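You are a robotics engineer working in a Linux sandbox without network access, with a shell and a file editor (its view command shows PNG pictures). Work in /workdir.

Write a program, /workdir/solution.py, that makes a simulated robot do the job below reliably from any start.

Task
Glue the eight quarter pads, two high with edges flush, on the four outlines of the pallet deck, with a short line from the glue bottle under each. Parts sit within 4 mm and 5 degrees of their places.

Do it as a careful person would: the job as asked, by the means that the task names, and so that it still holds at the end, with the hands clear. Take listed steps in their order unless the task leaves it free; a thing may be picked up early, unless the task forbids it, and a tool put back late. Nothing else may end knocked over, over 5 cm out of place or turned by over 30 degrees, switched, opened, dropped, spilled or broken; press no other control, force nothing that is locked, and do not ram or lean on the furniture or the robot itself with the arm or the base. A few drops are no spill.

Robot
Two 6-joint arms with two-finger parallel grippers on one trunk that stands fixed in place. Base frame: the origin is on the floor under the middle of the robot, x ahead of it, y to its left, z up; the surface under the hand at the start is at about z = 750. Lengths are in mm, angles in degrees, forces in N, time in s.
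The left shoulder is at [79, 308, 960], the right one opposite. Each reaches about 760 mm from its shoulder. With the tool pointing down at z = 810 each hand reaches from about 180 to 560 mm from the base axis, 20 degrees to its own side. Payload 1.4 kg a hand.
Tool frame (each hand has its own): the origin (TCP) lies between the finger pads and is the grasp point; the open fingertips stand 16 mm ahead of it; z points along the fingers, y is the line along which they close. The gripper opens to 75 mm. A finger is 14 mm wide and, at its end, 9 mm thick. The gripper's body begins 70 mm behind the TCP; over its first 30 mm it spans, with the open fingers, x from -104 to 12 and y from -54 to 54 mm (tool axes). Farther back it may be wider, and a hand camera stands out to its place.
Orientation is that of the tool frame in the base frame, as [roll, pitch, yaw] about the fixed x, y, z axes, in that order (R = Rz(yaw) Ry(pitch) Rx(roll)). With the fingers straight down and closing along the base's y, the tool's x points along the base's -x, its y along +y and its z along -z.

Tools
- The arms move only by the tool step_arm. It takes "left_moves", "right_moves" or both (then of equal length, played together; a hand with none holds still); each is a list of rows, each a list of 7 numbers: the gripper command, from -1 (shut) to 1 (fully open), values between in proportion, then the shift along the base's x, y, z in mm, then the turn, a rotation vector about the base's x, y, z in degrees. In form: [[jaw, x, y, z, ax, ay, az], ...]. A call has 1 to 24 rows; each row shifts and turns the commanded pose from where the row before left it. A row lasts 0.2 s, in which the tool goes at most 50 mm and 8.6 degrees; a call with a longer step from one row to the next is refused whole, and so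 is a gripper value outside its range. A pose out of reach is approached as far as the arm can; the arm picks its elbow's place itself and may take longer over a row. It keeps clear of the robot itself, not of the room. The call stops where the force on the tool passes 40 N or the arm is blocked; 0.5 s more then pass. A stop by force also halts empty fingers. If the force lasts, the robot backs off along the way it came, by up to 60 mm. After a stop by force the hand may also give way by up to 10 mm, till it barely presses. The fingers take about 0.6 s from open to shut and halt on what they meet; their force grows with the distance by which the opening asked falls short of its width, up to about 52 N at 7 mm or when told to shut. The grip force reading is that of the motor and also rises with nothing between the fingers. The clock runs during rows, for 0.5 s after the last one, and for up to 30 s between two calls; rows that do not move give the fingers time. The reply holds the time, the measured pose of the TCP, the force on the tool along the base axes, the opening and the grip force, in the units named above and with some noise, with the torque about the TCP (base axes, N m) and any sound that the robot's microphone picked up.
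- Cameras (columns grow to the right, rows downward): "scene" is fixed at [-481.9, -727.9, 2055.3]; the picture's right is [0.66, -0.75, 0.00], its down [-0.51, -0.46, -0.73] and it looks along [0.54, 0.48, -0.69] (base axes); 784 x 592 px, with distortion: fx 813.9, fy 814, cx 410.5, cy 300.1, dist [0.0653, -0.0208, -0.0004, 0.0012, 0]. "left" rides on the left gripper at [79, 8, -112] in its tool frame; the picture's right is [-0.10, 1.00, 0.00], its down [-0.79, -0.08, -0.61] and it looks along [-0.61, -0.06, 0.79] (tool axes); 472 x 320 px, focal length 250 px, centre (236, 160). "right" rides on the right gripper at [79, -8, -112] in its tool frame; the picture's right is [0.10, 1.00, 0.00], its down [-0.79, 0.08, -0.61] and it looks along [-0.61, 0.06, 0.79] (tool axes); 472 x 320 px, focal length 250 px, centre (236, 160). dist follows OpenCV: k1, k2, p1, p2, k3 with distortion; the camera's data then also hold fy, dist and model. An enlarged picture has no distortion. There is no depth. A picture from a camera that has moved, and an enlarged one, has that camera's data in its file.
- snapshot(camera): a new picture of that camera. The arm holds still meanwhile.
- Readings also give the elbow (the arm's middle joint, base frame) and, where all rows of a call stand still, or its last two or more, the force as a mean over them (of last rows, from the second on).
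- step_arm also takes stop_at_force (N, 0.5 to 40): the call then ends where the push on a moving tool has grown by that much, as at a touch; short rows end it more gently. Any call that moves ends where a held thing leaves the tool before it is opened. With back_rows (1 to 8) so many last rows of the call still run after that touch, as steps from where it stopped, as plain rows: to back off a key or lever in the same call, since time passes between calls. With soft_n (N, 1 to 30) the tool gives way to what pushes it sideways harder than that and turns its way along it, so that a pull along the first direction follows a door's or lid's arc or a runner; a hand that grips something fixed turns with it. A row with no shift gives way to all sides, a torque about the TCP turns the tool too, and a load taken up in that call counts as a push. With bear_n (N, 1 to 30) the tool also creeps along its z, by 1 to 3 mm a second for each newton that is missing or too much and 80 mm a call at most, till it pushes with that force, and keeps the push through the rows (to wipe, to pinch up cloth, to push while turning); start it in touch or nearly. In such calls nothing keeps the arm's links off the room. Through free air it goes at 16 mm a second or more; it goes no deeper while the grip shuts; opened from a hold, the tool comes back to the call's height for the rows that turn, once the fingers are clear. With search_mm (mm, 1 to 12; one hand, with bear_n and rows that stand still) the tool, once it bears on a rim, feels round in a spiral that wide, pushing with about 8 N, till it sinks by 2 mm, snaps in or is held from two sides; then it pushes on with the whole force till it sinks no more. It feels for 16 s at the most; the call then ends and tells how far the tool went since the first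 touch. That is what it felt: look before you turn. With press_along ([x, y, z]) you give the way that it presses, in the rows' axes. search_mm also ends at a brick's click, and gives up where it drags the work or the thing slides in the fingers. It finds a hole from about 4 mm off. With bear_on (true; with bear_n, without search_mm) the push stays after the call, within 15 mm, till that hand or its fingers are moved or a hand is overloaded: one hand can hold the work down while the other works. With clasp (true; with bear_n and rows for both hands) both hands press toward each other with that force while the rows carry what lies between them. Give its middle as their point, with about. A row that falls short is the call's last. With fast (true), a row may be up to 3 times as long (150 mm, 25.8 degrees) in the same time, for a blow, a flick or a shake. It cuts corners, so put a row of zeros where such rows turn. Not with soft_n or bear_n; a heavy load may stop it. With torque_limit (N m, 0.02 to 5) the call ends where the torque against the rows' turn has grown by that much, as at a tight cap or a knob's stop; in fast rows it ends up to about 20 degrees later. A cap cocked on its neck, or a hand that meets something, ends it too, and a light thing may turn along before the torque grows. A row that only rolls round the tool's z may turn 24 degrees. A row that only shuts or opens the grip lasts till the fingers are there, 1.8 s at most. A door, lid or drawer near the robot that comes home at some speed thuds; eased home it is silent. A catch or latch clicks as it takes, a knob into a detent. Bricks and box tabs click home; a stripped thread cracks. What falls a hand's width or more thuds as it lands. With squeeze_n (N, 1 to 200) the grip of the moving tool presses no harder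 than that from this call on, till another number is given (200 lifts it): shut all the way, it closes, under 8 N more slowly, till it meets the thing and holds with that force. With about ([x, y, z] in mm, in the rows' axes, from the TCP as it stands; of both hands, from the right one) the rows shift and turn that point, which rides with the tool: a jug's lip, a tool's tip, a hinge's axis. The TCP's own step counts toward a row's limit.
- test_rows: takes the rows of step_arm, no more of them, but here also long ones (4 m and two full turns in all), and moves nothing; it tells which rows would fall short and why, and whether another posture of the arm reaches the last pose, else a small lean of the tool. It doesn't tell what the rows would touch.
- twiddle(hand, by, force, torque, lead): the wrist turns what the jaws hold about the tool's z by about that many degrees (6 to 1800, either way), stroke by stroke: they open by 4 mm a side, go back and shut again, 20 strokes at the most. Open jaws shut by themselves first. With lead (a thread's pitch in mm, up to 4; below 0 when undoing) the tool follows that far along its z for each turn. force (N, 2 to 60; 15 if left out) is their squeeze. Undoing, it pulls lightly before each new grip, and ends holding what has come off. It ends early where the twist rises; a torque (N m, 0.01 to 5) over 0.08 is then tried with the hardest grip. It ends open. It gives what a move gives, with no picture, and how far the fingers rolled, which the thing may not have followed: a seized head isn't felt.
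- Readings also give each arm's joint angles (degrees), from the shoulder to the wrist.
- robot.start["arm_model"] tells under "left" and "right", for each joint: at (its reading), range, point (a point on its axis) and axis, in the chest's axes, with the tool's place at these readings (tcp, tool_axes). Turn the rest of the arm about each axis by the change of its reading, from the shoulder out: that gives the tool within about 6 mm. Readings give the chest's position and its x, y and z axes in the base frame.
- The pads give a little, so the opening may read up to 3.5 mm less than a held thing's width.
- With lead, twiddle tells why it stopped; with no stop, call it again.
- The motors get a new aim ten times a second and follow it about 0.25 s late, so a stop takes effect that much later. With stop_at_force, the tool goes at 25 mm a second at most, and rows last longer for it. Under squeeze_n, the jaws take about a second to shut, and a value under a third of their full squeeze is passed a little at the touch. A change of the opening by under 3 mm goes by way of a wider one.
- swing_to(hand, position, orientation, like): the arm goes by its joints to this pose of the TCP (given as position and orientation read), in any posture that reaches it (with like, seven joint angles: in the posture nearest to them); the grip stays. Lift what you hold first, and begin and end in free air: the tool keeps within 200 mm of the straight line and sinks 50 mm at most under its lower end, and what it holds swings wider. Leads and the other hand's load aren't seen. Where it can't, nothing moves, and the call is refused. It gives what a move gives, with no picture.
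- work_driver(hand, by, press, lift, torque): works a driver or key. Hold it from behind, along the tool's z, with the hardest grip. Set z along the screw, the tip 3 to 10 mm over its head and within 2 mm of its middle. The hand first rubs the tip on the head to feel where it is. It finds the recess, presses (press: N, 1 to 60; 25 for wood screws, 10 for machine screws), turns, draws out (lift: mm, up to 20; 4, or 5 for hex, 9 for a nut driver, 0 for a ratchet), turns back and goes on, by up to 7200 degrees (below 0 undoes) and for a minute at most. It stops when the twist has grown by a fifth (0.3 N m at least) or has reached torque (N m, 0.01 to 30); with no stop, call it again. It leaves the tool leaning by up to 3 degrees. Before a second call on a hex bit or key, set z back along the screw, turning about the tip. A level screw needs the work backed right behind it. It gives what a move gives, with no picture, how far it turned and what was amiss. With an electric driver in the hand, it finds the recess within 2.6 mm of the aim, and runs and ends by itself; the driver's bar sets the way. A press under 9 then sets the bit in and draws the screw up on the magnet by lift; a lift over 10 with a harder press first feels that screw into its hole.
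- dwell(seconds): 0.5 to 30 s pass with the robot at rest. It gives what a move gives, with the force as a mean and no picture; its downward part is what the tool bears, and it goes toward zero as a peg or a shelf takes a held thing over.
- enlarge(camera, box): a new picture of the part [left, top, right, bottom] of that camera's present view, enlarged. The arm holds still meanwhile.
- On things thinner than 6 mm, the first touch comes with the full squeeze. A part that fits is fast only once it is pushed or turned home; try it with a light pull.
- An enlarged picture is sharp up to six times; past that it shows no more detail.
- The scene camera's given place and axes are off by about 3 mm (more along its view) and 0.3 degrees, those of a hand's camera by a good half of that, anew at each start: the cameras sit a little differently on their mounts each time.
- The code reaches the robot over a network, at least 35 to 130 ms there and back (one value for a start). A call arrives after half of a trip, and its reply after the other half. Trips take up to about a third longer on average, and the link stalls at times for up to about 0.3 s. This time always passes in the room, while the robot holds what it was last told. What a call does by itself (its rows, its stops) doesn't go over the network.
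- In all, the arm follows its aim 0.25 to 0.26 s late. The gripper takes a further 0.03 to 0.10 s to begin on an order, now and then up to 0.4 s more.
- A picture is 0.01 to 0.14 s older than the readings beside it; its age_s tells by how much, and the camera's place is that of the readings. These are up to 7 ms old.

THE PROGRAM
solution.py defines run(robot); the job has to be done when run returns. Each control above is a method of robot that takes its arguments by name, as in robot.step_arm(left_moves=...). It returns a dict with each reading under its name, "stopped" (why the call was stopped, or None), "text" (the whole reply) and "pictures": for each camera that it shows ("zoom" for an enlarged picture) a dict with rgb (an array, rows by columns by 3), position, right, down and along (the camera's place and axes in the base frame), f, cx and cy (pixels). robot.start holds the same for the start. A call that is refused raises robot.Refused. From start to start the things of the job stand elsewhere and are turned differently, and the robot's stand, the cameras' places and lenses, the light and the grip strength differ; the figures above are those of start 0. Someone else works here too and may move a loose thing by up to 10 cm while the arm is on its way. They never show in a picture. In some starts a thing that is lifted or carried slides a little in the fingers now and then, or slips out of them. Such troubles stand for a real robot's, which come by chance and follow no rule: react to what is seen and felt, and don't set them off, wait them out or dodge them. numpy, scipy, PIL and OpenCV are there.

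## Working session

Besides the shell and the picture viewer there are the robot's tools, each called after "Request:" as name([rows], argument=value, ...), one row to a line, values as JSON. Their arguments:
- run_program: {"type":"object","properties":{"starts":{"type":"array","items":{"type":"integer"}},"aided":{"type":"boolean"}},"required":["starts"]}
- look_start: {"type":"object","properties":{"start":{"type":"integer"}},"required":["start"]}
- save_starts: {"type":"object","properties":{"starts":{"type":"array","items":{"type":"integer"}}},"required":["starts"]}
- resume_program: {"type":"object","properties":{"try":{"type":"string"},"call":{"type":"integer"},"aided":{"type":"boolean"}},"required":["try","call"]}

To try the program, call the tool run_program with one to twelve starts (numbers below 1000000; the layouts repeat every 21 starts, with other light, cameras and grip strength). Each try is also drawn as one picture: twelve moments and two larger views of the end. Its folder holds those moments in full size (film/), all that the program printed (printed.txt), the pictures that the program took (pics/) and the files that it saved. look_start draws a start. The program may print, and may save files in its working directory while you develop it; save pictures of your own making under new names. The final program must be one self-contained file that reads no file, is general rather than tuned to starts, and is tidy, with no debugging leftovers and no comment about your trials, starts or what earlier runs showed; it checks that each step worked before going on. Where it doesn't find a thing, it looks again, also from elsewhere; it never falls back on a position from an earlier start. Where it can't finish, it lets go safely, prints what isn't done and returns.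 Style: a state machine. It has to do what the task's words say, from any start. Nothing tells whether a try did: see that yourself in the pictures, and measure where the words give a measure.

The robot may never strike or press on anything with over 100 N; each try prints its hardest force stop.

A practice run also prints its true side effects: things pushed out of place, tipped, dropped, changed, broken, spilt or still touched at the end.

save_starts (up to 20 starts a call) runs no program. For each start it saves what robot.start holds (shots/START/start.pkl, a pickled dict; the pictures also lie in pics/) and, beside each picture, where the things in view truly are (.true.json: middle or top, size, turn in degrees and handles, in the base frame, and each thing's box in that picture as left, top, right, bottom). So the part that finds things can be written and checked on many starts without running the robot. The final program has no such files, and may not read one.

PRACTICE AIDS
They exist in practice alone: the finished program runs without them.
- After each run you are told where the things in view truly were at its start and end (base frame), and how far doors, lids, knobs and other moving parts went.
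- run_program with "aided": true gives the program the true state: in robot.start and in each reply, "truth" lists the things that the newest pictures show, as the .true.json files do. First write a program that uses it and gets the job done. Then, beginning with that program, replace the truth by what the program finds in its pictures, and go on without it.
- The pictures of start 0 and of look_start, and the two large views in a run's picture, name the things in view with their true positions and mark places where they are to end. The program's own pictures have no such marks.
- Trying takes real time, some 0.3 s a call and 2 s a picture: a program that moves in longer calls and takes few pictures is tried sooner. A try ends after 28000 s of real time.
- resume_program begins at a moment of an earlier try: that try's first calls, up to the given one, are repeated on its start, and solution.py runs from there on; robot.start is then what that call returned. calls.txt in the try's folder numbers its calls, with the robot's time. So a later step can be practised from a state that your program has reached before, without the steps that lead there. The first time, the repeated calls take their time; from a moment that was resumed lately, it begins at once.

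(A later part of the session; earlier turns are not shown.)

```bash
cd /workdir; cat src/30_arm.py
```

```text
# ------------------------------------------------------------------------------------------ arms

OPEN = 75.0
SHOULDER = np.eye(6)[1]
ROW_GRAIN = np.repeat([0.1, 0.01], 3)      # the robot rounds the numbers of a row to these
# A thing to hold: balls that cover it and its weight's middle (in its own frame), and how to grip it.
Load = namedtuple("Load", "balls weight middle width squeeze")
LOADS = {
    "pad": Load(np.array([(x, y, 0, 15) for x in (-38, -13, 13, 38) for y in (-14, 14)]), 0.2, (0, 0, 0), 53.0, 30.0),
    "bottle": Load(np.array([(0, 0, 9, 9), (0, 0, 24, 16), *[(0, 0, z, 23) for z in range(45, 126, 20)]]),
                   1.7, (0, 0, 80), 42.0, 200.0),
    "deck": Load(np.zeros((0, 4)), 2.2, (0, 0, 0), 53.0, 45.0),
}
Sighting = namedtuple("Sighting", "arm reading rising deck doubt")   # the deck in the camera's frame


class Arm:
    """One arm. The poses given to it and by it are true ones, as far as it is calibrated."""

    # Its errors: the joints' zeros, their sag and their play, the camera's mount, the arm's stand.
    USUAL = np.r_[[0] * 6, 0, 0.04, 0, 0.1, 0.2, 0, 0.12, [0.05] * 5, [0] * 12]
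    DOUBT = np.r_[1.0, 1.0, 1.0, 2.5, 1.5, 2.5, 0.01, 0.04, 0.04, 0.3, 0.3, 0.01, [0.05] * 6,
                  [2.0] * 3, [0.2] * 3, 4.0, 4.0, 2.0, 0.6, 0.6, 0.01]

    def __init__(self, robot, hand):
        self.robot, self.hand = robot, hand
        self.side = 1 if hand == "left" else -1
        self.motors = self.chain = Chain(self.side)
        self.errors = self.USUAL.copy()
        self.reply = robot.start
        self.aim = self.read_pose()
        self.mount = inv(self.aim) @ camera_pose(robot.start["pictures"][hand])
        self.adrift = False                  # whether the robot has changed that aim by itself
        self.lead = np.zeros(6)              # what the joints' aims need beyond their friction
        self.rising = np.zeros(6, int)       # the way each joint went last
        self.slack = np.zeros(6)             # how much of its friction each joint's aim has taken up
        self.jaw = OPEN
        self.holding = None                  # a key of LOADS
        self.in_hand = None                  # its pose in the tool frame
        self.taken_from = None               # its pose before it was lifted
        self.mishaps = []                    # the poses at which something went wrong
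        self.rest = self.motors.stand @ turn(Z, 60.0 * self.side) @ shift(250.0, 0.0, 60.0) @ pointing(20.0)

    # -- readings

    def read_pose(self):
        pose = shift(*self.reply[f"{self.hand}_position"])
        pose[:3, :3] = Rotation.from_euler("xyz", self.reply[f"{self.hand}_orientation"], degrees=True).as_matrix()
        return pose

    def deviation(self, reading, rising, errors):
        """What to add to the motors' readings to get the true joint angles."""
        return errors[:6] + errors[6:12] * self.motors.weight_moments(reading) - errors[12:18] * (2 * rising - 1)

    def tool_and_camera(self, reading, rising, errors):
        tool = Chain(self.side, errors[24:]).forward(reading + self.deviation(reading, rising, errors))
        return tool, tool @ self.mount @ twist(errors[18:24])

    @property
    def q(self):
        reading = self.motors.inverse(self.read_pose())
        return reading + self.deviation(reading, self.rising, self.errors)

    @property
    def pose(self):
        return self.chain.forward(self.q)

    @property
    def limits(self):
        return JOINT_RANGE + self.errors[:6]

    @property
    def opening(self):
        return self.reply[f"{self.hand}_gripper_width"]

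    @property
    def borne(self):
        """The upward force on the tool."""
        return self.reply[f"{self.hand}_force"][Z]

    def look(self):
        picture = self.robot.snapshot(camera=self.hand)["pictures"][self.hand]
        reading = self.motors.inverse(self.read_pose())
        tool, camera = self.tool_and_camera(reading, self.rising, self.errors)
        body = shape_of(block(np.eye(4), (-104, 12), (-54, 54), (-100, -67.5)))
        fingers = [apply(tool, finger(sign, self.opening)) for sign in (-1, 1)]
        view = View(picture, camera, [apply(tool, body), shape_of(SHELF)], fingers)
        view.reading, view.tool = reading, tool
        return view

    def guard_gap(self, q, opening):
        return self.motors.guard_gap(q - self.errors[:6], min(opening, 56))

    def effort(self, poses, opening, solids):
        """A cost for each pose that grows near the joints' limits and the solids; inf where it can't be."""
        q = self.chain.inverse(poses)
        margin = np.minimum(q - self.limits[0], self.limits[1] - q).min(-1)
        cost = np.full(margin.shape, np.inf)
        within = margin > 3
        if within.any():
            q = q[within]
            room = self.chain.clearance(q, opening, solids)
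            near = (poses[within][:, X, 3] < 320) & (room > 0)
            room[near] = np.minimum(room[near], self.guard_gap(q[near], opening))
            strain = 30 * np.exp(-margin[within] / 7) + 40 * np.exp((JOINT_RANGE[0, 2] - q[:, 2]) / 12)
            cost[within] = np.where(room > 0, 25 * np.exp(-np.abs(room) / 5) + strain, np.inf)
        return cost + 30 * likeness(poses, self.mishaps)

    # -- motion

    def send(self, steps, **options):
        """Play the steps; long ones are split into rows."""
        parts = np.maximum(norm(steps[:, :3], axis=1) / 49, norm(steps[:, 3:], axis=1) / 8.4).astype(int) + 1
        gone = np.round(np.cumsum(np.repeat(steps / parts[:, None], parts, 0), 0) / ROW_GRAIN)
        rows = [[2 * self.jaw / OPEN - 1, *row] for row in (np.diff(gone, axis=0, prepend=0) * ROW_GRAIN).tolist()]
        while rows:
            try:
                self.reply = self.robot.step_arm(**{f"{self.hand}_moves": rows[:24]}, **options)
            except self.robot.Refused as refusal:
                raise Trouble(f"a move was refused: {refusal}") from None
            if self.reply["stopped"]:
                self.aim, self.adrift = self.read_pose(), True
                raise Trouble(f"the {self.hand} arm was stopped: {self.reply['stopped']}")
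            short = re.search(r"out of reach.*?row (\d+).*?short by ([\d.]+) mm and ([\d.]+)", self.reply["text"])
            played = int(short[1]) if short else 24      # a row that falls short is a call's last
            for row in rows[:played]:
                self.move_aim(row[1:])
            if short:
                self.take_back(float(short[2]), float(short[3]))
            rows = rows[played:]

    def move_aim(self, step):
        turned = twist([0, 0, 0, *step[3:]]) @ self.aim
        turned[:3, 3] = self.aim[:3, 3] + step[:3]
        self.aim = turned

    def take_back(self, millimetres, degrees):
        """Where a row falls short by so much, the robot puts its aim back to what it can reach."""
        reached = self.motors.forward(self.motors.inverse(self.read_pose()) + self.slack + self.lead)
        step = step_between(self.aim, reached).reshape(2, 3)
        self.move_aim((step * np.minimum(1, np.c_[[millimetres, degrees]] / (norm(step, axis=1, keepdims=True) + 1e-9))).ravel())
        if millimetres > 12 or degrees > 8:
            raise Trouble(f"a pose is out of the {self.hand} arm's reach")

    def aim_at(self, angles):
        """Take the motors' aims through these joint angles, and give the arm time to get there."""
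        poses = np.concatenate([self.aim[None], self.motors.forward(np.clip(angles, *JOINT_RANGE))])
        self.send(np.vstack([step_between(poses[:-1], poses[1:]), np.zeros((1, 6))]))

    def paced(self, path, speed):
        """Joint angles along a path, one set for each row: `speed` mm a row, eased at both ends."""
        poses = self.chain.forward(path)
        steps = step_between(poses[:-1], poses[1:])
        turns = np.maximum(norm(steps[:, 3:], axis=1), np.abs(np.diff(path, axis=0)).max(1))
        cost = np.maximum(norm(steps[:, :3], axis=1) / speed, turns / min(7.5, speed / 4))
        gone = np.r_[0, np.cumsum(cost + 1e-9)]
        rows = np.arange(int(gone[-1]) + (3 if gone[-1] > 1 else 2))
        shares = np.cumsum(np.minimum(1, np.minimum((rows + 1) / 1.8, (len(rows) - rows) / 2.8)))
        return np.stack([np.interp(shares / shares[-1] * gone[-1], gone, joint) for joint in path.T], -1)

    def follow(self, path, speed, push=None, at=(0, 0, 0), free=False):
        """Go along a path of joint angles, with the aims led ahead by what friction and load take.
        `push` is the force to exert at the point `at` of the tool frame, where the move touches.
        A wide miss at the end of a `free` path means that the robot has held its aim back unsaid."""
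        rows, last = self.paced(path, speed), self.q
        rising = []
        for q in rows:
            moves = np.abs(q - last) > 0.03
            self.rising = np.where(moves, q > last, self.rising)
            last = np.where(moves, q, last)
            rising.append(self.rising)
        rising = np.array(rising)
        aims = rows - self.deviation(rows - self.errors[:6], rising, self.errors) + (2 * rising - 1) * JOINT_FRICTION
        if self.holding:
            load = LOADS[self.holding]
            aims += self.chain.give(rows, (0, 0, load.weight), apply(self.in_hand, [load.middle])[0])
        if push is not None:
            aims += self.chain.give(rows, push, at)
        self.slack = (2 * self.rising - 1) * JOINT_FRICTION
        self.aim_at(aims + self.lead)
        miss = rows[-1] - self.q
        reached, expected = self.chain.forward(np.array([self.q, rows[-1] + self.lead]))
        astray = np.abs(miss + self.lead).max() > 2 and norm(step_between(reached, expected) * [1, 1, 1, 3, 3, 3]) > 13
        if push is None and (self.adrift or free and astray):
            self.aim, self.lead, self.adrift = self.motors.forward(aims[-1] - miss), np.zeros(6), False
        elif push is None:
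            self.lead = np.clip(self.lead + 0.7 * np.clip(miss, -0.8, 0.8), -1.6, 1.6)

    def line(self, *goals, speed=20.0, **contact):
        """Move the tool straight to one pose after the other."""
        shares = np.linspace(0, 1, 16)[:, None]
        poses = [a @ twist(shares * untwist(inv(a) @ b)) for a, b in zip((self.pose, *goals), goals)]
        self.follow(np.clip(self.chain.inverse(np.concatenate(poses)), *self.limits), speed, **contact)

    def settle(self, goal, within):
        """Make up for what the last move fell short of its goal."""
        for _ in range(3):
            if norm(step_between(self.pose, goal)[:3]) > within:
                self.line(goal, speed=8.0)
        if apart(self.pose, goal) > 9:
            raise Trouble(f"the {self.hand} hand doesn't get to its place")

    def approach(self, goal):
        """Stop with the fingertips just above what they are to grip."""
        self.line(raised(goal, 32.0))
        self.settle(raised(goal, 32.0), 2.0)

    def descend(self, goal):
        """Bring the open fingers straight down round it."""
        self.line(goal, speed=10.0)
        if self.pose[Z, 3] > goal[Z, 3] + 8:
            raise Trouble("the fingers don't get down")
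        self.settle(goal, 3.0)

    def dip(self, height):
        """The turn of the shoulder that lowers the tool by so much."""
        return np.degrees(height / (apart(self.pose, self.chain.stand) - 20))

    def above(self, goal, height):
        """The pose from which the shoulder alone lowers the tool to the goal."""
        return self.chain.forward(self.chain.inverse(goal) - self.dip(height) * SHOULDER)

    def nudge(self, turns, share, steps=1):
        """Turn joints a little, taking up that share of their friction. A joint that is to stand
        still has its aim put in the middle of its friction, so that it doesn't creep."""
        slack = np.where(turns * self.slack > 0, self.slack, share * np.sign(turns) * JOINT_FRICTION)
        start = self.motors.inverse(self.aim) + slack - self.slack
        self.rising, self.slack = np.where(turns, turns > 0, self.rising), slack
        self.aim_at(start + np.linspace(1 / steps, 1, steps)[:, None] * turns)

    def trims(self, goal):
        """The turns of the shoulder and of the wrist that lead to a goal close by, and the wrist's share of the way."""
        joints, needs = np.eye(6)[[1, 3, 4, 5]], [X, Y, Z, 5]
        effects = step_between(self.pose[None], self.chain.forward(self.q + 0.01 * joints))[:, needs] / 0.01
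        turns = np.linalg.solve(effects.T, step_between(self.pose, goal)[needs])
        return turns[0], turns[1:] @ joints[1:], norm(turns[1:] @ effects[1:])

    def line_up(self, goal, height, within):
        """Stop so high above a goal close by, where the shoulder alone would lower the tool to it."""
        for attempt in range(8):
            drop, wrist, miss = self.trims(goal)
            drop -= self.dip(height)
            drop *= abs(drop) > self.dip(0.4 * height)
            if miss < within + 0.08 * attempt and not drop and not self.slack[[0, 2]].any():
                break
            if self.borne > 14:
                raise Trouble("the hand bears on something")
            wrist *= np.abs(wrist) > [0, 0, 0, 0.08, 0.12, 0.45]
            self.nudge(0.75 * wrist + 0.8 * drop * SHOULDER, 0.7)
        if self.trims(goal)[2] > 3:
            raise Trouble(f"the {self.hand} hand can't be lined up")

    def touch_down(self, goal):
        """Lower the tool by the shoulder alone, till it is at the goal or gets no lower."""
        for _ in range(3):
            drop = self.trims(goal)[0]
            self.nudge((max(drop, 0.0) + self.dip(1.5)) * SHOULDER, 1.0, 2)
            if not self.dip(0.7) < self.trims(goal)[0] < drop - self.dip(0.4) and self.trims(goal)[0] < self.dip(2.5):
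                break

    def lift_off(self, height):
        """Raise the tool so far from where it is, by the shoulder alone, however hard it bears down."""
        strain = self.motors.inverse(self.aim) - self.motors.inverse(self.read_pose()) - self.slack - self.lead
        self.nudge(-(self.dip(height) + max(strain @ SHOULDER, 0.0)) * SHOULDER, 1.0)

    def press(self, force):
        """Bear straight down on what the tool touches."""
        self.aim_at(self.motors.inverse(self.aim) + self.chain.give(self.q[None], (0, 0, -force), (0, 0, 0)))

    def travel(self, goal, solids, speed=45.0):
        """Go to a pose by the lowest way that clears the solids."""
        start, end = self.q, np.clip(self.chain.inverse(goal), *self.limits)
        u = np.linspace(0, 1, 61)
        across = self.chain.forward(start + np.clip((u[:, None] - 0.12) / 0.76, 0, 1) * (end - start))
        arch = np.clip(np.minimum(u, 1 - u) / 0.22, 0, 1)
        least_lack, way, balls = np.inf, None, None
        if self.holding:
            balls = LOADS[self.holding].balls
            balls = np.c_[apply(self.in_hand, balls[:, :3]), balls[:, 3]]
        for height in (0, 25, 50, 80, 120, 170, 230):
            path = np.clip(self.chain.inverse(raised(across, height * arch)), *self.limits)
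            room = self.chain.clearance(path, max(self.jaw, self.opening), solids, balls)
            lack = (np.minimum(14, np.minimum(room[0] + 80 * u, room[-1] + 80 * (1 - u)) - 1) - room).max()
            if lack < least_lack - 1:
                least_lack, way = lack, path
            if lack <= 0:
                break
        if least_lack > 12:
            raise Trouble(f"no free way for the {self.hand} arm")
        self.follow(way, speed, free=True)
        if np.abs(self.q - way[-1]).max() > 2:
            self.line(goal)

    def grip(self, opening, squeeze=25.0):
        self.jaw = opening
        self.send(np.zeros((2, 6)), squeeze_n=squeeze)

    def take_hold(self, thing, pose, slack=2.5):
        """Shut the fingers on a thing, which is at that pose."""
        self.grip(0.0, LOADS[thing].squeeze)
        if not -5 < self.opening - LOADS[thing].width < slack:
            raise Trouble(f"the fingers shut to {self.opening:.0f} mm, not on the {thing}")
        self.holding, self.in_hand, self.taken_from = thing, inv(self.pose) @ pose, pose

    def centre_hold(self):
        """Take the held pad to lie midway between the fingers, and square to them."""
        across = self.in_hand[:3, Y]
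        square = twist([0, 0, 0, *np.degrees(np.cross(across, [0, np.sign(across[Y]), 0]))]) @ self.in_hand
        self.in_hand = shift(y=-square[Y, 3]) @ square

    def look_at_hold(self):
        view = self.look()
        if self.opening < 35:
            raise Trouble(f"the {self.holding} has left the fingers")
        return view

    def tool_for(self, pose):
        """The tool's pose that puts the held thing at that pose."""
        return pose @ inv(self.in_hand)

    def let_go(self, opening):
        if self.borne > 10:
            self.lift_off(0.0)
        self.holding = self.in_hand = None
        self.grip(opening)
        if self.opening < opening - 6:
            raise Trouble("the fingers don't open")

    def wait(self, seconds):
        self.reply = self.robot.dwell(seconds=float(np.clip(seconds, 0.5, 30)))


def calibrate(arms, sightings, deck):
    """Fit the arms' errors and the deck's pose to sightings of the deck; returns that pose."""
    arms = [arm for arm in arms if any(sighting.arm is arm for sighting in sightings)]
    floor = np.diag([0.5, 0.5, 0.4, 0.08, 0.08, 0.08]) ** 2

    def unpack(x):
        return deck @ flat(x[0], x[1], 0.0, x[2]), x[3:].reshape(len(arms), -1)

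    def residuals(x):
        pose, scores = unpack(x)
        parts = [x[3:]]
        for arm, score in zip(arms, scores):
            readings, rising, seen, doubt = map(np.array, zip(*[s[1:] for s in sightings if s.arm is arm]))
            _, cameras = arm.tool_and_camera(readings, rising, Arm.USUAL + score * Arm.DOUBT)
            error = untwist(inv(cameras @ seen) @ pose)
            error = np.linalg.solve(np.linalg.cholesky(doubt + floor), error[..., None]).ravel()
            parts.append(error / (1 + (error / 6) ** 2) ** 0.25)
        return np.concatenate(parts)

    start = np.r_[0, 0, 0, np.ravel([(arm.errors - Arm.USUAL) / Arm.DOUBT for arm in arms])]
    deck, scores = unpack(least_squares(residuals, start, ftol=1e-4).x)
    for arm, score in zip(arms, scores):
        arm.errors = Arm.USUAL + score * Arm.DOUBT
        arm.chain = Chain(arm.side, arm.errors[24:])
    return deck
```

```bash
cd /workdir; sed -n 1,300p src/50_job.py
```

```text
# --------------------------------------------------------------------------------------- the job

WET = 210.0          # seconds for which a line of glue is trusted to be wet
GRABS = 4.0          # seconds on the glue after which a pad can't be lifted off again
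SETTING = 6.0        # seconds for which a laid pad is held still
GLUE_PRESS, GLUE_SPEED = 6.0, 2.2
LOW_HOVER, LAST_HOVER = 9.0, 3.5
LOOKOUTS = ((-290, -30), (-290, 190), (-70, 210), (290, 200), (290, -30))    # in the deck's frame
MOST_STEPS, MOST_TROUBLES, MOST_SURVEYS, MOST_SEARCHES, MOST_TOUCHES, MOST_HAULS = 300, 15, 3, 3, 6, 4
LEVEL_PART = np.array([1, 1, 0, 0, 0, 1])     # of a twist


@dataclass
class Landing:
    """A pad on its way down to its place."""
    goal: np.ndarray     # in the deck's frame
    deck: np.ndarray     # as last seen from over the place
    bias: np.ndarray     # what is added to the goal, for the way the pad drifts as it comes down
    error: np.ndarray = None
    touches: int = 0
    down: bool = False   # whether it may rest on the glue


class Job:
    """The state machine. Each state is a method that returns the next state, or None at the end."""

    def __init__(self, robot):
        self.arms = [Arm(robot, "left"), Arm(robot, "right")]
        self.arm = self.arms[0]      # the one at work
        self.bench = None
        self.calibrated = False
        self.deck_in_doubt = False
        self.sightings = []
        self.postures = {}           # while calibrating: the joint angles each arm has looked from
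        self.task = None             # the Move, Pull or Gluing under way
        self.gluing = None           # the last Gluing
        self.landing = None
        self.fallen = []             # where a pad was lost, once for each try left to get it back
        self.lookouts_used = []
        self.surveys = self.hauls = 0
        self.state = self.find_deck

    def run(self):
        troubles = 0
        for _ in range(MOST_STEPS):
            try:
                self.state = self.state()
            except Trouble as trouble:
                print(f"{self.state.__name__}: {trouble}")
                self.arm.mishaps.append(self.arm.pose)
                troubles += 1
                self.state = self.recover if troubles < MOST_TROUBLES else None
            if self.state is None:
                break
        self.withdraw()

    # -- helpers

    @property
    def now(self):
        return max(arm.reply["time_s"] for arm in self.arms)

    def park(self, arm):
        if norm(arm.pose[:3, 3] - arm.rest[:3, 3]) > 40:
            arm.travel(arm.rest, self.bench.airways())

    def use(self, arm):
        """Put an arm to work, with the other one out of its way."""
        for other in self.arms:
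            if other is not arm:
                self.park(other)
        self.arm = arm
        return arm

    def look_at(self, target, arms=None, spans=(270, 330, 400, 480), tilts=LOOK_TILTS, afresh=False):
        """A picture of a place by the handiest arm; `afresh`, from where none was taken yet."""
        choices = []
        for arm in arms or [arm for arm in self.bench.arms if not arm.holding]:
            poses, joints, cost = self.bench.viewpoints(arm, target, spans, tilts)
            cost = cost + 0.06 * norm(joints - arm.q, axis=1) + 8 * (arm is not self.arm)
            for used in self.lookouts_used if afresh else ():
                cost += 40 * np.exp(-norm(step_between(poses, used[None]) * [1, 1, 1, 2, 2, 2], axis=1) / 90)
            choices += [(c, arm, pose) for c, pose in zip(cost, poses)]
        if not choices:
            raise Trouble("no place to look from")
        _, arm, pose = min(choices, key=lambda choice: choice[0])
        self.lookouts_used.append(pose)
        self.use(arm).travel(pose, self.bench.airways())
        return arm.look()

    def add_sighting(self, view, guesses):
        """Calibrate with one more picture of the bare deck; returns whether the picture shows it."""
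        for guess in guesses:
            fit = fit_deck(view, guess)
            if fit:
                deck = self.bench.deck if self.sightings else levelled(fit.pose, DECK_TOP)
                seen = inv(view.camera) @ fit.pose
                self.sightings.append(Sighting(self.arm, view.reading, self.arm.rising, seen, inv(fit.information)))
                self.bench.deck = calibrate(self.arms, self.sightings, deck)
                return True
        return False

    def gauge_bottle(self):
        """Measure how the bottle sits in the fingers; returns whether that is still a good hold."""
        arm = self.arm
        view = arm.look_at_hold()
        fit = fit_held_bottle(view, view.tool @ arm.in_hand)
        if fit:
            arm.in_hand = inv(view.tool) @ fit.pose
        slid = step_between(self.gluing.grip, inv(arm.in_hand))
        return bool(fit) and norm(slid[:3]) < 14 and norm(slid[3:]) < 8

    def held_shape(self, view):
        return shape_of(Solid(view.tool @ self.arm.in_hand, PAD + 1))

    def aim(self):
        """The tool's pose that lays the held pad on its place."""
        return self.arm.tool_for(self.landing.deck @ self.landing.goal @ twist(self.landing.bias))

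    def sight_landing(self, *doubts):
        """Measure how far the held pad is from its place; returns whether the deck could be made out."""
        arm, landing = self.arm, self.landing
        view = arm.look_at_hold()
        pad = follow_slide(view, view.tool @ arm.in_hand)
        arm.in_hand = inv(view.tool) @ pad
        deck = self.bench.sight(view, self.task.spot, landing.deck, [self.held_shape(view)], doubts)
        if deck is not None:
            landing.deck = deck
        landing.error = untwist(inv(landing.deck @ landing.goal) @ pad)
        return deck is not None

    def pad_is_down(self):
        """Whether the held pad may rest on the glue, where lifting it would take the deck along."""
        if not self.landing.down and self.arm.pose[Z, 3] < self.aim()[Z, 3] + 35:
            self.sight_landing(KNOWN, LEVEL)
            self.landing.down = self.landing.error[Z] < 2
        return self.landing.down

    def is_wet(self, spot):
        return self.now - spot.glued_at < WET

    # -- states: getting to know the bench

    def find_deck(self):
        """Look round, and take a second look at whatever might be the deck."""
        self.sightings, self.postures = [], {}
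        for bearing in (15.0, 50.0, -20.0, -55.0):
            guesses = [turn(Z, bearing) @ flat(440.0, 0.0, DECK_TOP, -90.0)]
            for _ in range(2):
                if guesses:
                    self.bench = Bench(guesses[0], self.arms)
                    view = self.look_at(guesses[0], spans=(360, 400, 450), afresh=True)
                    guesses = deck_candidates(view)
                    if self.add_sighting(view, guesses):
                        self.bench = Bench(self.bench.deck, [arm for arm in self.arms if apart(arm.motors.stand, self.bench.deck) < 670])
                        return self.calibrate
        print("The pallet deck is nowhere to be seen.")
        return None

    def calibrate(self):
        bench = self.bench
        for arm in sorted(bench.arms, key=lambda arm: arm is not self.arm):
            poses, joints, _ = bench.viewpoints(arm, bench.deck, (310, 350, 400))
            tried = self.postures.setdefault(arm, [arm.q])
            while len(poses) and sum(s.arm is arm for s in self.sightings) < 7 and len(tried) < 12:
                best = np.min([norm((joints - q) * [1, 1, 1, 1, 1, 0.5], axis=1) for q in tried], 0).argmax()
                tried.append(joints[best])
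                self.use(arm).travel(poses[best], self.bench.airways())
                view = arm.look()
                self.add_sighting(view, [bench.deck, *deck_candidates(view)[:1]])
        arms = [arm for arm in bench.arms if sum(s.arm is arm for s in self.sightings) >= 3]
        if not arms:
            self.sightings = []
            raise Trouble("the deck was seen too seldom")
        self.bench, self.calibrated = Bench(bench.deck, arms), True
        return self.survey

    def survey(self):
        bench = self.bench
        self.surveys += 1
        targets = [bench.frame @ shift(x, y, 2 * PAD[Z]) for x, y in LOOKOUTS]
        if bench.bottle is None:
            targets.insert(0, bench.frame @ shift(0.0, 130.0, 100.0))
        while targets and not self.all_found():
            view = self.look_at(targets.pop(0), spans=(330, 400, 480), afresh=self.surveys > 1)
            if bench.bottle is None:
                fit = find_bottle(view, bench.frame)
                bench.bottle = fit and shift(*fit.pose[:2, 3], HOLDER_FLOOR)
            bench.note(view)
            targets.sort(key=lambda target: apart(target, self.arm.pose))
        for pad in [pad for pad in bench.loose if pad not in bench.sure_pads()]:
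            bench.note(self.look_at(raised(pad.pose, PAD[Z]), afresh=True))
        bench.loose = bench.sure_pads()
        return self.plan

    def all_found(self):
        return self.bench.bottle is not None and len(self.bench.sure_pads()) >= len(self.bench.openings())

    # -- states: choosing what to do

    def plan(self):
        bench = self.bench
        if self.deck_in_doubt:
            return self.locate_deck
        if self.fallen:
            return self.seek_pad
        wet = sorted(filter(self.is_wet, bench.spots), key=lambda spot: spot.glued_at)
        self.task = bench.next_task(wet) if bench.openings() else None
        if self.all_found():
            self.surveys = 0
        elif self.surveys < MOST_SURVEYS and not (isinstance(self.task, Move) and self.task.spot):
            return self.survey
        if isinstance(self.task, Haul) and self.hauls == MOST_HAULS:
            return None
        if bench.bearer and not self.task:
            self.use(bench.bearer)
            return self.return_bottle
        return {Move: self.pick, Pull: self.pull, Gluing: self.take_bottle, Haul: self.haul_deck}.get(type(self.task))

    # -- states: the pads

    def pull(self):
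        bench, pad = self.bench, self.task.pad
        planned = pad.pose
        bench.note(self.look_at(raised(pad.pose, PAD[Z]), [self.task.arm]))
        if pad not in bench.loose or apart(pad.pose, planned) > 12:
            return self.plan
        arm, before = self.use(self.task.arm), nearer_end(pad.pose, planned)
        start = before @ inv(planned) @ self.task.start
        pad.tried += (start,)
        arm.jaw = 0.0
        arm.travel(raised(start, 30.0), self.bench.airways())
        arm.settle(raised(start, 30.0), 2.0)
        fit = fit_pad(arm.look(), before, (8, 8, 4, 0.3, 0.3, 5), (20, 12, 8, 5, 3, 2.5), least=28)
        if fit and apart(fit.pose, before) < 20:
            start = shift(*(fit.pose @ inv(before) @ start - start)[:3, 3]) @ start
            arm.line(raised(start, 26.0), speed=8.0)
            arm.settle(raised(start, 26.0), 2.0)
        end = self.task.end @ inv(self.task.start) @ start
        press = dict(push=(0, 0, -self.task.force), at=(0, 0, FINGERTIP))
        arm.line(start, speed=8.0, **press)
        arm.line(end, speed=6.0, **press)
        arm.line(raised(arm.pose, 40.0))
        arm.jaw = OPEN
        pad.pose, pad.seen_from = shift(*self.task.way * self.task.length) @ before, np.inf
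        bench.note(self.look_at(raised(pad.pose, PAD[Z]), [arm]))
        if apart(pad.pose, before) > 4:
            pad.tried = ()
        return self.plan

    def pick(self):
        bench, move = self.bench, self.task
        arm, pad, start = self.use(move.arm), move.pad, move.start
        arm.jaw = (LAYING if move.spot else FETCHING).opening
        arm.travel(raised(start @ move.grip, PICK_HOVER), self.bench.airways())
        view = arm.look()
        fit = fit_pad(view, start, reaches=(20, 12, 8, 5, 3, 2.5))
        bench.note(view)
        if not fit:
            pad.hits, pad.seen_from, pad.tried = 0, np.inf, (*pad.tried, start @ move.grip)
            return self.plan
        if apart(fit.pose, start) > 15:
            return self.plan
        if pad not in bench.loose:
            bench.loose.append(pad)
        pad.pose = start = levelled(fit.pose, fit.pose[Z, 3])
        goal = start @ move.grip
        pad.tried += (goal,)
        if not np.isfinite(arm.effort(goal[None], arm.jaw - 4, bench.solids(but=pad))[0]):
            return self.plan
        arm.approach(goal)
        if pad_has_gone(arm.look(), start):
            arm.line(raised(goal, PICK_HOVER))
            return self.plan
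        arm.descend(goal)
        arm.take_hold("pad", start, 2.5 if move.spot else 15.0)
        bench.loose.remove(pad)
        arm.line(raised(goal, PICK_HOVER))
        return self.gauge_pad if move.spot else self.set_down

    def gauge_pad(self):
        """Measure how the pad sits in the fingers; its edges show best over the bare bench."""
        arm = self.arm
        hover = raised(arm.taken_from @ self.task.grip, PICK_HOVER)
        if apart(arm.pose, hover) > 20:
            arm.travel(hover, self.bench.airways())
        arm.centre_hold()
        view = arm.look_at_hold()
        fit = fit_held_pad(view, view.tool @ arm.in_hand)
        if not fit:
            raise Trouble("can't make out the pad in the fingers")
        arm.in_hand = inv(view.tool) @ fit.pose
        return self.bring_pad

    def set_down(self):
        arm, bench, goal = self.arm, self.bench, self.task.goal
        arm.travel(raised(arm.tool_for(goal), PICK_HOVER), self.bench.airways())
        view = arm.look_at_hold()
```

```bash
cd /workdir; sed -n 300,600p src/50_job.py
```

```text
        view = arm.look_at_hold()
        bench.note(view, [self.held_shape(view)])
        if distance(apply(goal, rim(PAD, 20.0)[0]), bench.solids()).min() < 6:
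            raise Trouble("the place for the pad is taken")
        arm.line(raised(arm.tool_for(goal), LOW_HOVER))
        arm.line(raised(arm.tool_for(goal), -1.0), speed=5.0, push=(0, 0, -1))
        pad = Loose(levelled(arm.pose @ arm.in_hand, goal[Z, 3]), 400.0, 2)
        arm.let_go(OPEN)
        bench.loose.append(pad)
        arm.line(raised(arm.pose, PICK_HOVER))
        bench.note(arm.look())
        return self.plan

    def bring_pad(self):
        """Carry the pad to just above its place, which on another pad is halfway to that one's edges."""
        arm, spot, goal = self.arm, self.task.spot, self.task.goal
        if spot.pads:
            goal = goal @ twist(0.5 * LEVEL_PART * untwist(inv(goal) @ nearer_end(spot.pads[-1], goal)))
        self.landing = Landing(goal, self.bench.deck, np.zeros(6))
        arm.travel(raised(self.aim(), LAY_HOVER), self.bench.airways())
        if not self.sight_landing(LEVEL, ROUGH):
            arm.line(raised(self.aim(), LAY_HOVER + 25))
            if not self.sight_landing(LEVEL, ROUGH):
                self.deck_in_doubt = True
                raise Trouble("the deck isn't where it was")
        arm.line(arm.above(self.aim(), LOW_HOVER), speed=12.0)
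        self.sight_landing(KNOWN, LEVEL)
        arm.line_up(self.aim(), LOW_HOVER, 1.2)
        return self.lower_pad

    def lower_pad(self):
        """Touch the pad down; if it is off its place, lift it again before the glue grabs."""
        arm, landing, spot = self.arm, self.landing, self.task.spot
        arm.line_up(self.aim(), LAST_HOVER, 0.8)
        self.sight_landing(KNOWN, LEVEL)
        arm.line_up(self.aim(), LAST_HOVER, 0.5)
        began, landing.down = self.now, True
        arm.touch_down(self.aim())
        self.sight_landing(KNOWN, LEVEL)
        misfit = max(apart(landing.goal @ twist(landing.error), place) for place in [spot.place, *spot.pads])
        good = misfit < 1.8 + 0.3 * landing.touches and abs(landing.error[5]) < 2.5
        landing.touches += 1
        aloft = landing.error[Z] > 4
        if not aloft and (good or landing.touches >= MOST_TOUCHES or self.now - began > GRABS):
            return self.fix_pad
        arm.lift_off(LAST_HOVER + 2)
        landing.down = False
        if aloft and landing.touches > 1:
            raise Trouble("the pad doesn't get down")
        landing.bias -= 0.3 * landing.error * LEVEL_PART
        return self.lower_pad

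    def fix_pad(self):
        arm, landing = self.arm, self.landing
        arm.wait(2.0)
        arm.press(2.0)
        arm.wait(SETTING)
        self.task.spot.add(landing.goal @ twist(landing.error * LEVEL_PART))
        self.landing = None
        arm.let_go(LAYING.opening)
        arm.line(raised(arm.pose, PICK_HOVER))
        return self.check_pad

    def check_pad(self):
        """See that the pad has stayed where it was laid."""
        bench, spot = self.bench, self.task.spot
        for attempt in range(3):
            view = self.look_at(bench.deck @ spot.surface(), tilts=LOOK_TILTS[1:], afresh=True) if attempt else self.arm.look()
            deck = bench.sight(view, spot, bench.deck)
            if deck is not None and pad_lies_at(view, deck @ spot.pads[-1], bench.clear_above(view, len(spot.pads))):
                return self.plan
        if (glue_on(view, bench.deck @ spot.surface(len(spot.pads) - 1)) > 1).sum() >= 30:
            spot.pads.pop()
        self.deck_in_doubt = deck is None
        raise Trouble("the pad isn't to be seen where it was laid")

    def seek_pad(self):
        """Look for a pad that has slipped out of the fingers. It may lie on the deck, or lean on something."""
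        bench, near = self.bench, levelled(self.fallen.pop(), DECK_TOP)
        views = [self.look_at(near, afresh=True) for _ in range(3)]
        pose = find_fallen_pad(views, near, bench.supports())
        if pose is None:
            return self.plan
        for spot in [spot for spot in bench.spots if spot.strokes]:
            line = apply(bench.deck @ spot.surface(), np.linspace((-LINE / 2, 0, 0), (LINE / 2, 0, 0), 7))
            if (distance(line, [Solid(pose, PAD)]) < 3).sum() > 1:
                return self.keep_stuck_pad(spot, pose)
        if pose[Z, 3] < TABLE + PAD[Z] + 4:
            self.fallen = []
            bench.loose.append(Loose(levelled(pose, TABLE + PAD[Z]), 400.0, 2))
            return self.plan
        self.task = bench.rescue(pose)
        if not self.task:
            print("A pad has fallen where no hand can get at it.")
        return self.task and self.take_up_pad

    def keep_stuck_pad(self, spot, pose):
        """A pad that has fallen on glue can't be moved any more; it counts as laid if it is near its place."""
        place = raised(spot.surface(), PAD[Z])
        error = untwist(inv(place) @ nearer_end(inv(self.bench.deck) @ pose, place))
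        print(f"A pad has fallen on the glue and sticks {norm(error[:2]):.0f} mm and {abs(error[5]):.0f} degrees off its place.")
        if norm(error[:2]) > 8 or norm(error[3:]) > 14:
            return None
        spot.add(place @ twist(error * LEVEL_PART))
        self.task, self.fallen = self.task._replace(spot=spot), []
        return self.check_pad

    def take_up_pad(self):
        move = self.task
        arm, goal = self.use(move.arm), move.start @ move.grip
        over = move.start @ raised(move.grip, 40.0)
        arm.jaw = OPEN
        arm.travel(over, self.bench.airways() + [Solid(move.start, PAD)])
        arm.settle(over, 2.0)
        arm.descend(goal)
        arm.take_hold("pad", move.start, 15.0)
        arm.line(raised(goal, PICK_HOVER))
        self.fallen = []
        return self.set_down

    # -- states: the deck

    def haul_deck(self):
        """Lift the deck's far edge over the jig's stops, and draw the deck out from under the shelf."""
        bench, haul = self.bench, self.task
        arm = self.use(haul.arm)
        self.hauls += 1
        arm.jaw = LAYING.opening
        arm.travel(raised(bench.deck @ haul.grip, PICK_HOVER), bench.airways())
        deck = bench.sight(arm.look(), haul.spot, bench.deck)
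        if deck is None:
            return self.locate_deck
        arm.approach(deck @ haul.grip)
        arm.descend(deck @ haul.grip)
        arm.take_hold("deck", bench.deck)
        for pose in (bench.deck, haul.goal):
            arm.line(arm.tool_for(propped(pose, PROPPED + 3.0, 3.0)), speed=5.0)
            arm.settle(arm.tool_for(propped(pose, PROPPED + 3.0, 3.0)), 1.5)
        aim = goal = arm.tool_for(haul.goal)
        for _ in range(4):
            arm.line(aim, speed=3.0, push=(0, 0, -LOADS["deck"].weight))
            if apart(arm.pose, goal) < 3:
                break
            aim = shift(*np.clip(step_between(arm.pose, goal)[:2], -4, 4)) @ aim
        return self.locate_deck

    def locate_deck(self):
        """Let go of the deck and see where it lies."""
        arm, bench = self.arm, self.bench
        if arm.holding:
            bench.deck = arm.pose @ arm.in_hand
            arm.let_go(LAYING.opening)
            arm.line(raised(arm.pose, PICK_HOVER))
        seen, home = 0, levelled(bench.frame, DECK_TOP)
        goal = self.task.goal if isinstance(self.task, Haul) else bench.deck
        on_the_way = home @ twist(np.linspace(0, 1, 6)[:, None] * untwist(inv(home) @ goal))
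        for _ in range(8):
            view = self.look_at(bench.deck, afresh=True)
            seen += bench.find_deck_again(view, *(([bench.deck], ROUGH) if seen else ([bench.deck, *on_the_way], LOST)))
            if seen == 3:
                self.deck_in_doubt = False
                return self.plan
        print("The deck can't be made out any more.")
        return None

    # -- states: the glue

    def take_bottle(self):
        bench, plan = self.bench, self.task
        self.gluing = plan
        arm, standoff = self.use(plan.arm), plan.grip @ shift(z=-BOTTLE_STANDOFF)
        arm.jaw = OPEN
        arm.travel(plan.take @ standoff, self.bench.airways())
        fit = fit_bottle(arm.look(), plan.take, reaches=(20, 12, 8, 5, 3, 2.5), share=0.6)
        if not fit:
            bench.bottle = None
            raise Trouble("the bottle isn't where it was")
        take = flat(*fit.pose[:2, 3], HOLDER_FLOOR, heading(plan.take[:3, X]))
        bench.bottle = take
        arm.line(take @ standoff, take @ plan.grip, speed=14.0)
        arm.settle(take @ plan.grip, 2.0)
        arm.take_hold("bottle", take)
        arm.line(raised(arm.pose, BOTTLE_HOVER), speed=10.0)
        if not self.gauge_bottle():
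            raise Trouble("the bottle doesn't sit right in the fingers")
        return self.draw_lines if plan.strokes else self.plan

    def draw_lines(self):
        arm, plan = self.arm, self.task

        def tool(tip, height):
            pose = raised(tip, height) @ plan.grip
            return shift(*(raised(tip, height) - pose @ arm.in_hand)[:3, 3]) @ pose

        for spot, start, end in plan.strokes:
            arm.travel(tool(start, GLUE_HOVER), self.bench.airways())
            if not self.gauge_bottle():
                break
            arm.line(tool(start, 5.0), speed=10.0)
            arm.settle(tool(start, 5.0), 1.5)
            press = dict(push=(0, 0, -GLUE_PRESS - min(spot.strokes, 2)), at=arm.in_hand[:3, 3])
            spot.strokes += 1
            spot.drawn_at = self.now
            arm.line(tool(start, -2.0), tool(end, -2.0), speed=GLUE_SPEED, **press)
            arm.line(tool(end, GLUE_HOVER), speed=10.0)
        return self.return_bottle

    def return_bottle(self):
        arm, home = self.arm, self.bench.bottle
        arm.travel(raised(arm.tool_for(home), BOTTLE_HOVER), self.bench.airways())
        self.gauge_bottle()
        arm.settle(raised(arm.tool_for(home), BOTTLE_HOVER), 2.5)
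        for offset in ((0, 0), (0, 6), (0, -6), (6, 0), (-6, 0)):
            goal = shift(*offset) @ arm.tool_for(home)
            arm.line(raised(goal, 40.0), speed=10.0)
            arm.settle(raised(goal, 40.0), 2.0)
            arm.line(goal, speed=7.0, push=(0, 0, -1.5))
            self.gauge_bottle()
            tip = arm.pose @ arm.in_hand
            if abs(tip[Z, 3] - HOLDER_FLOOR + 2) < 9 and apart(tip, home) < 18:
                break
        else:
            raise Trouble("the bottle doesn't go down into its holder")
        arm.let_go(OPEN)
        arm.line(arm.pose @ shift(z=-BOTTLE_STANDOFF), speed=14.0)
        if not fit_bottle(arm.look(), home, (6, 6, 3, 3, 3, 0), (12, 8, 5, 3, 2.5), 0.6):
            self.bench.bottle = None
            raise Trouble("the bottle doesn't stand in its holder")
        return self.inspect_glue

    def inspect_glue(self):
        bench = self.bench
        unchecked = [spot for spot in bench.spots if spot.drawn_at]
        self.deck_in_doubt = bool(unchecked)
        for attempt in range(7):
            if unchecked:
                unchecked.append(unchecked.pop(0))
                view = self.look_at(bench.deck @ unchecked[0].surface(), afresh=attempt > 3)
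                deck = bench.sight(view, unchecked[0], bench.deck)
                self.deck_in_doubt &= deck is None
                for spot in list(unchecked) if deck is not None else ():
                    mask = bench.clear_above(view, len(spot.pads))
                    if view.shows(apply(deck @ spot.surface(), rim((38, 18), 8.0)[0]), mask).all():
                        white = glue_on(view, deck @ spot.surface())
                        if (white - spot.white * (spot.strokes <= 3) > 1).sum() >= 30:
                            spot.glued_at = spot.drawn_at
                        spot.white, spot.drawn_at = white, None
                        unchecked.remove(spot)
        return self.plan

    # -- states: after trouble, and at the end

    def recover(self):
        arm = self.arm
        arm.wait(0.5)
        if arm.holding and arm.opening < 35:
            self.fallen = [arm.pose @ arm.in_hand] * MOST_SEARCHES * (arm.holding == "pad")
            arm.holding = arm.in_hand = None
        if arm.holding == "deck":
            return self.locate_deck
        if self.landing and arm.holding and self.pad_is_down():
            return self.fix_pad
        self.landing = None
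        if not arm.holding:
            arm.grip(max(arm.jaw, LAYING.opening))
        if arm.pose[Z, 3] < 950:
            arm.line(raised(arm.pose, float(np.clip(900 - arm.pose[Z, 3], 10, 60))), speed=10.0)
        if not self.calibrated:
            return self.calibrate if self.sightings else self.find_deck
        if arm.holding == "bottle":
            return self.return_bottle
        if arm.holding == "pad":
            self.task = self.bench.putting_aside(arm, inv(arm.in_hand))
            return self.set_down if self.task else None
        return self.plan

    def withdraw(self):
        """Put back whatever is still held, and take the hands away."""
        for arm in sorted(self.arms, key=lambda arm: arm is not self.arm):
            try:
                if arm.holding in ("pad", "bottle") and not (self.landing and self.landing.down):
                    goal = arm.tool_for(arm.taken_from)
                    self.use(arm).travel(raised(goal, BOTTLE_HOVER), self.bench.airways())
                    arm.line(goal, speed=7.0, push=(0, 0, -1))
                if arm.holding:
                    arm.let_go(OPEN)
                    arm.line(arm.pose @ shift(z=-BOTTLE_STANDOFF), speed=14.0)
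                self.park(arm)
            except Trouble as trouble:
                print(f"withdraw: {trouble}")
        self.arm.wait(15)
        left = len(self.bench.openings())
        print(f"Not done: {left} of the eight pads aren't glued on." if left else "All eight pads are glued on.")
        astray = sum(apart(pad, spot.place) > 4 for spot in self.bench.spots for pad in spot.pads)
        if astray:
            print(f"Not right: {astray} of the pads seem to sit more than 4 mm off.")


def run(robot):
    Job(robot).run()
```

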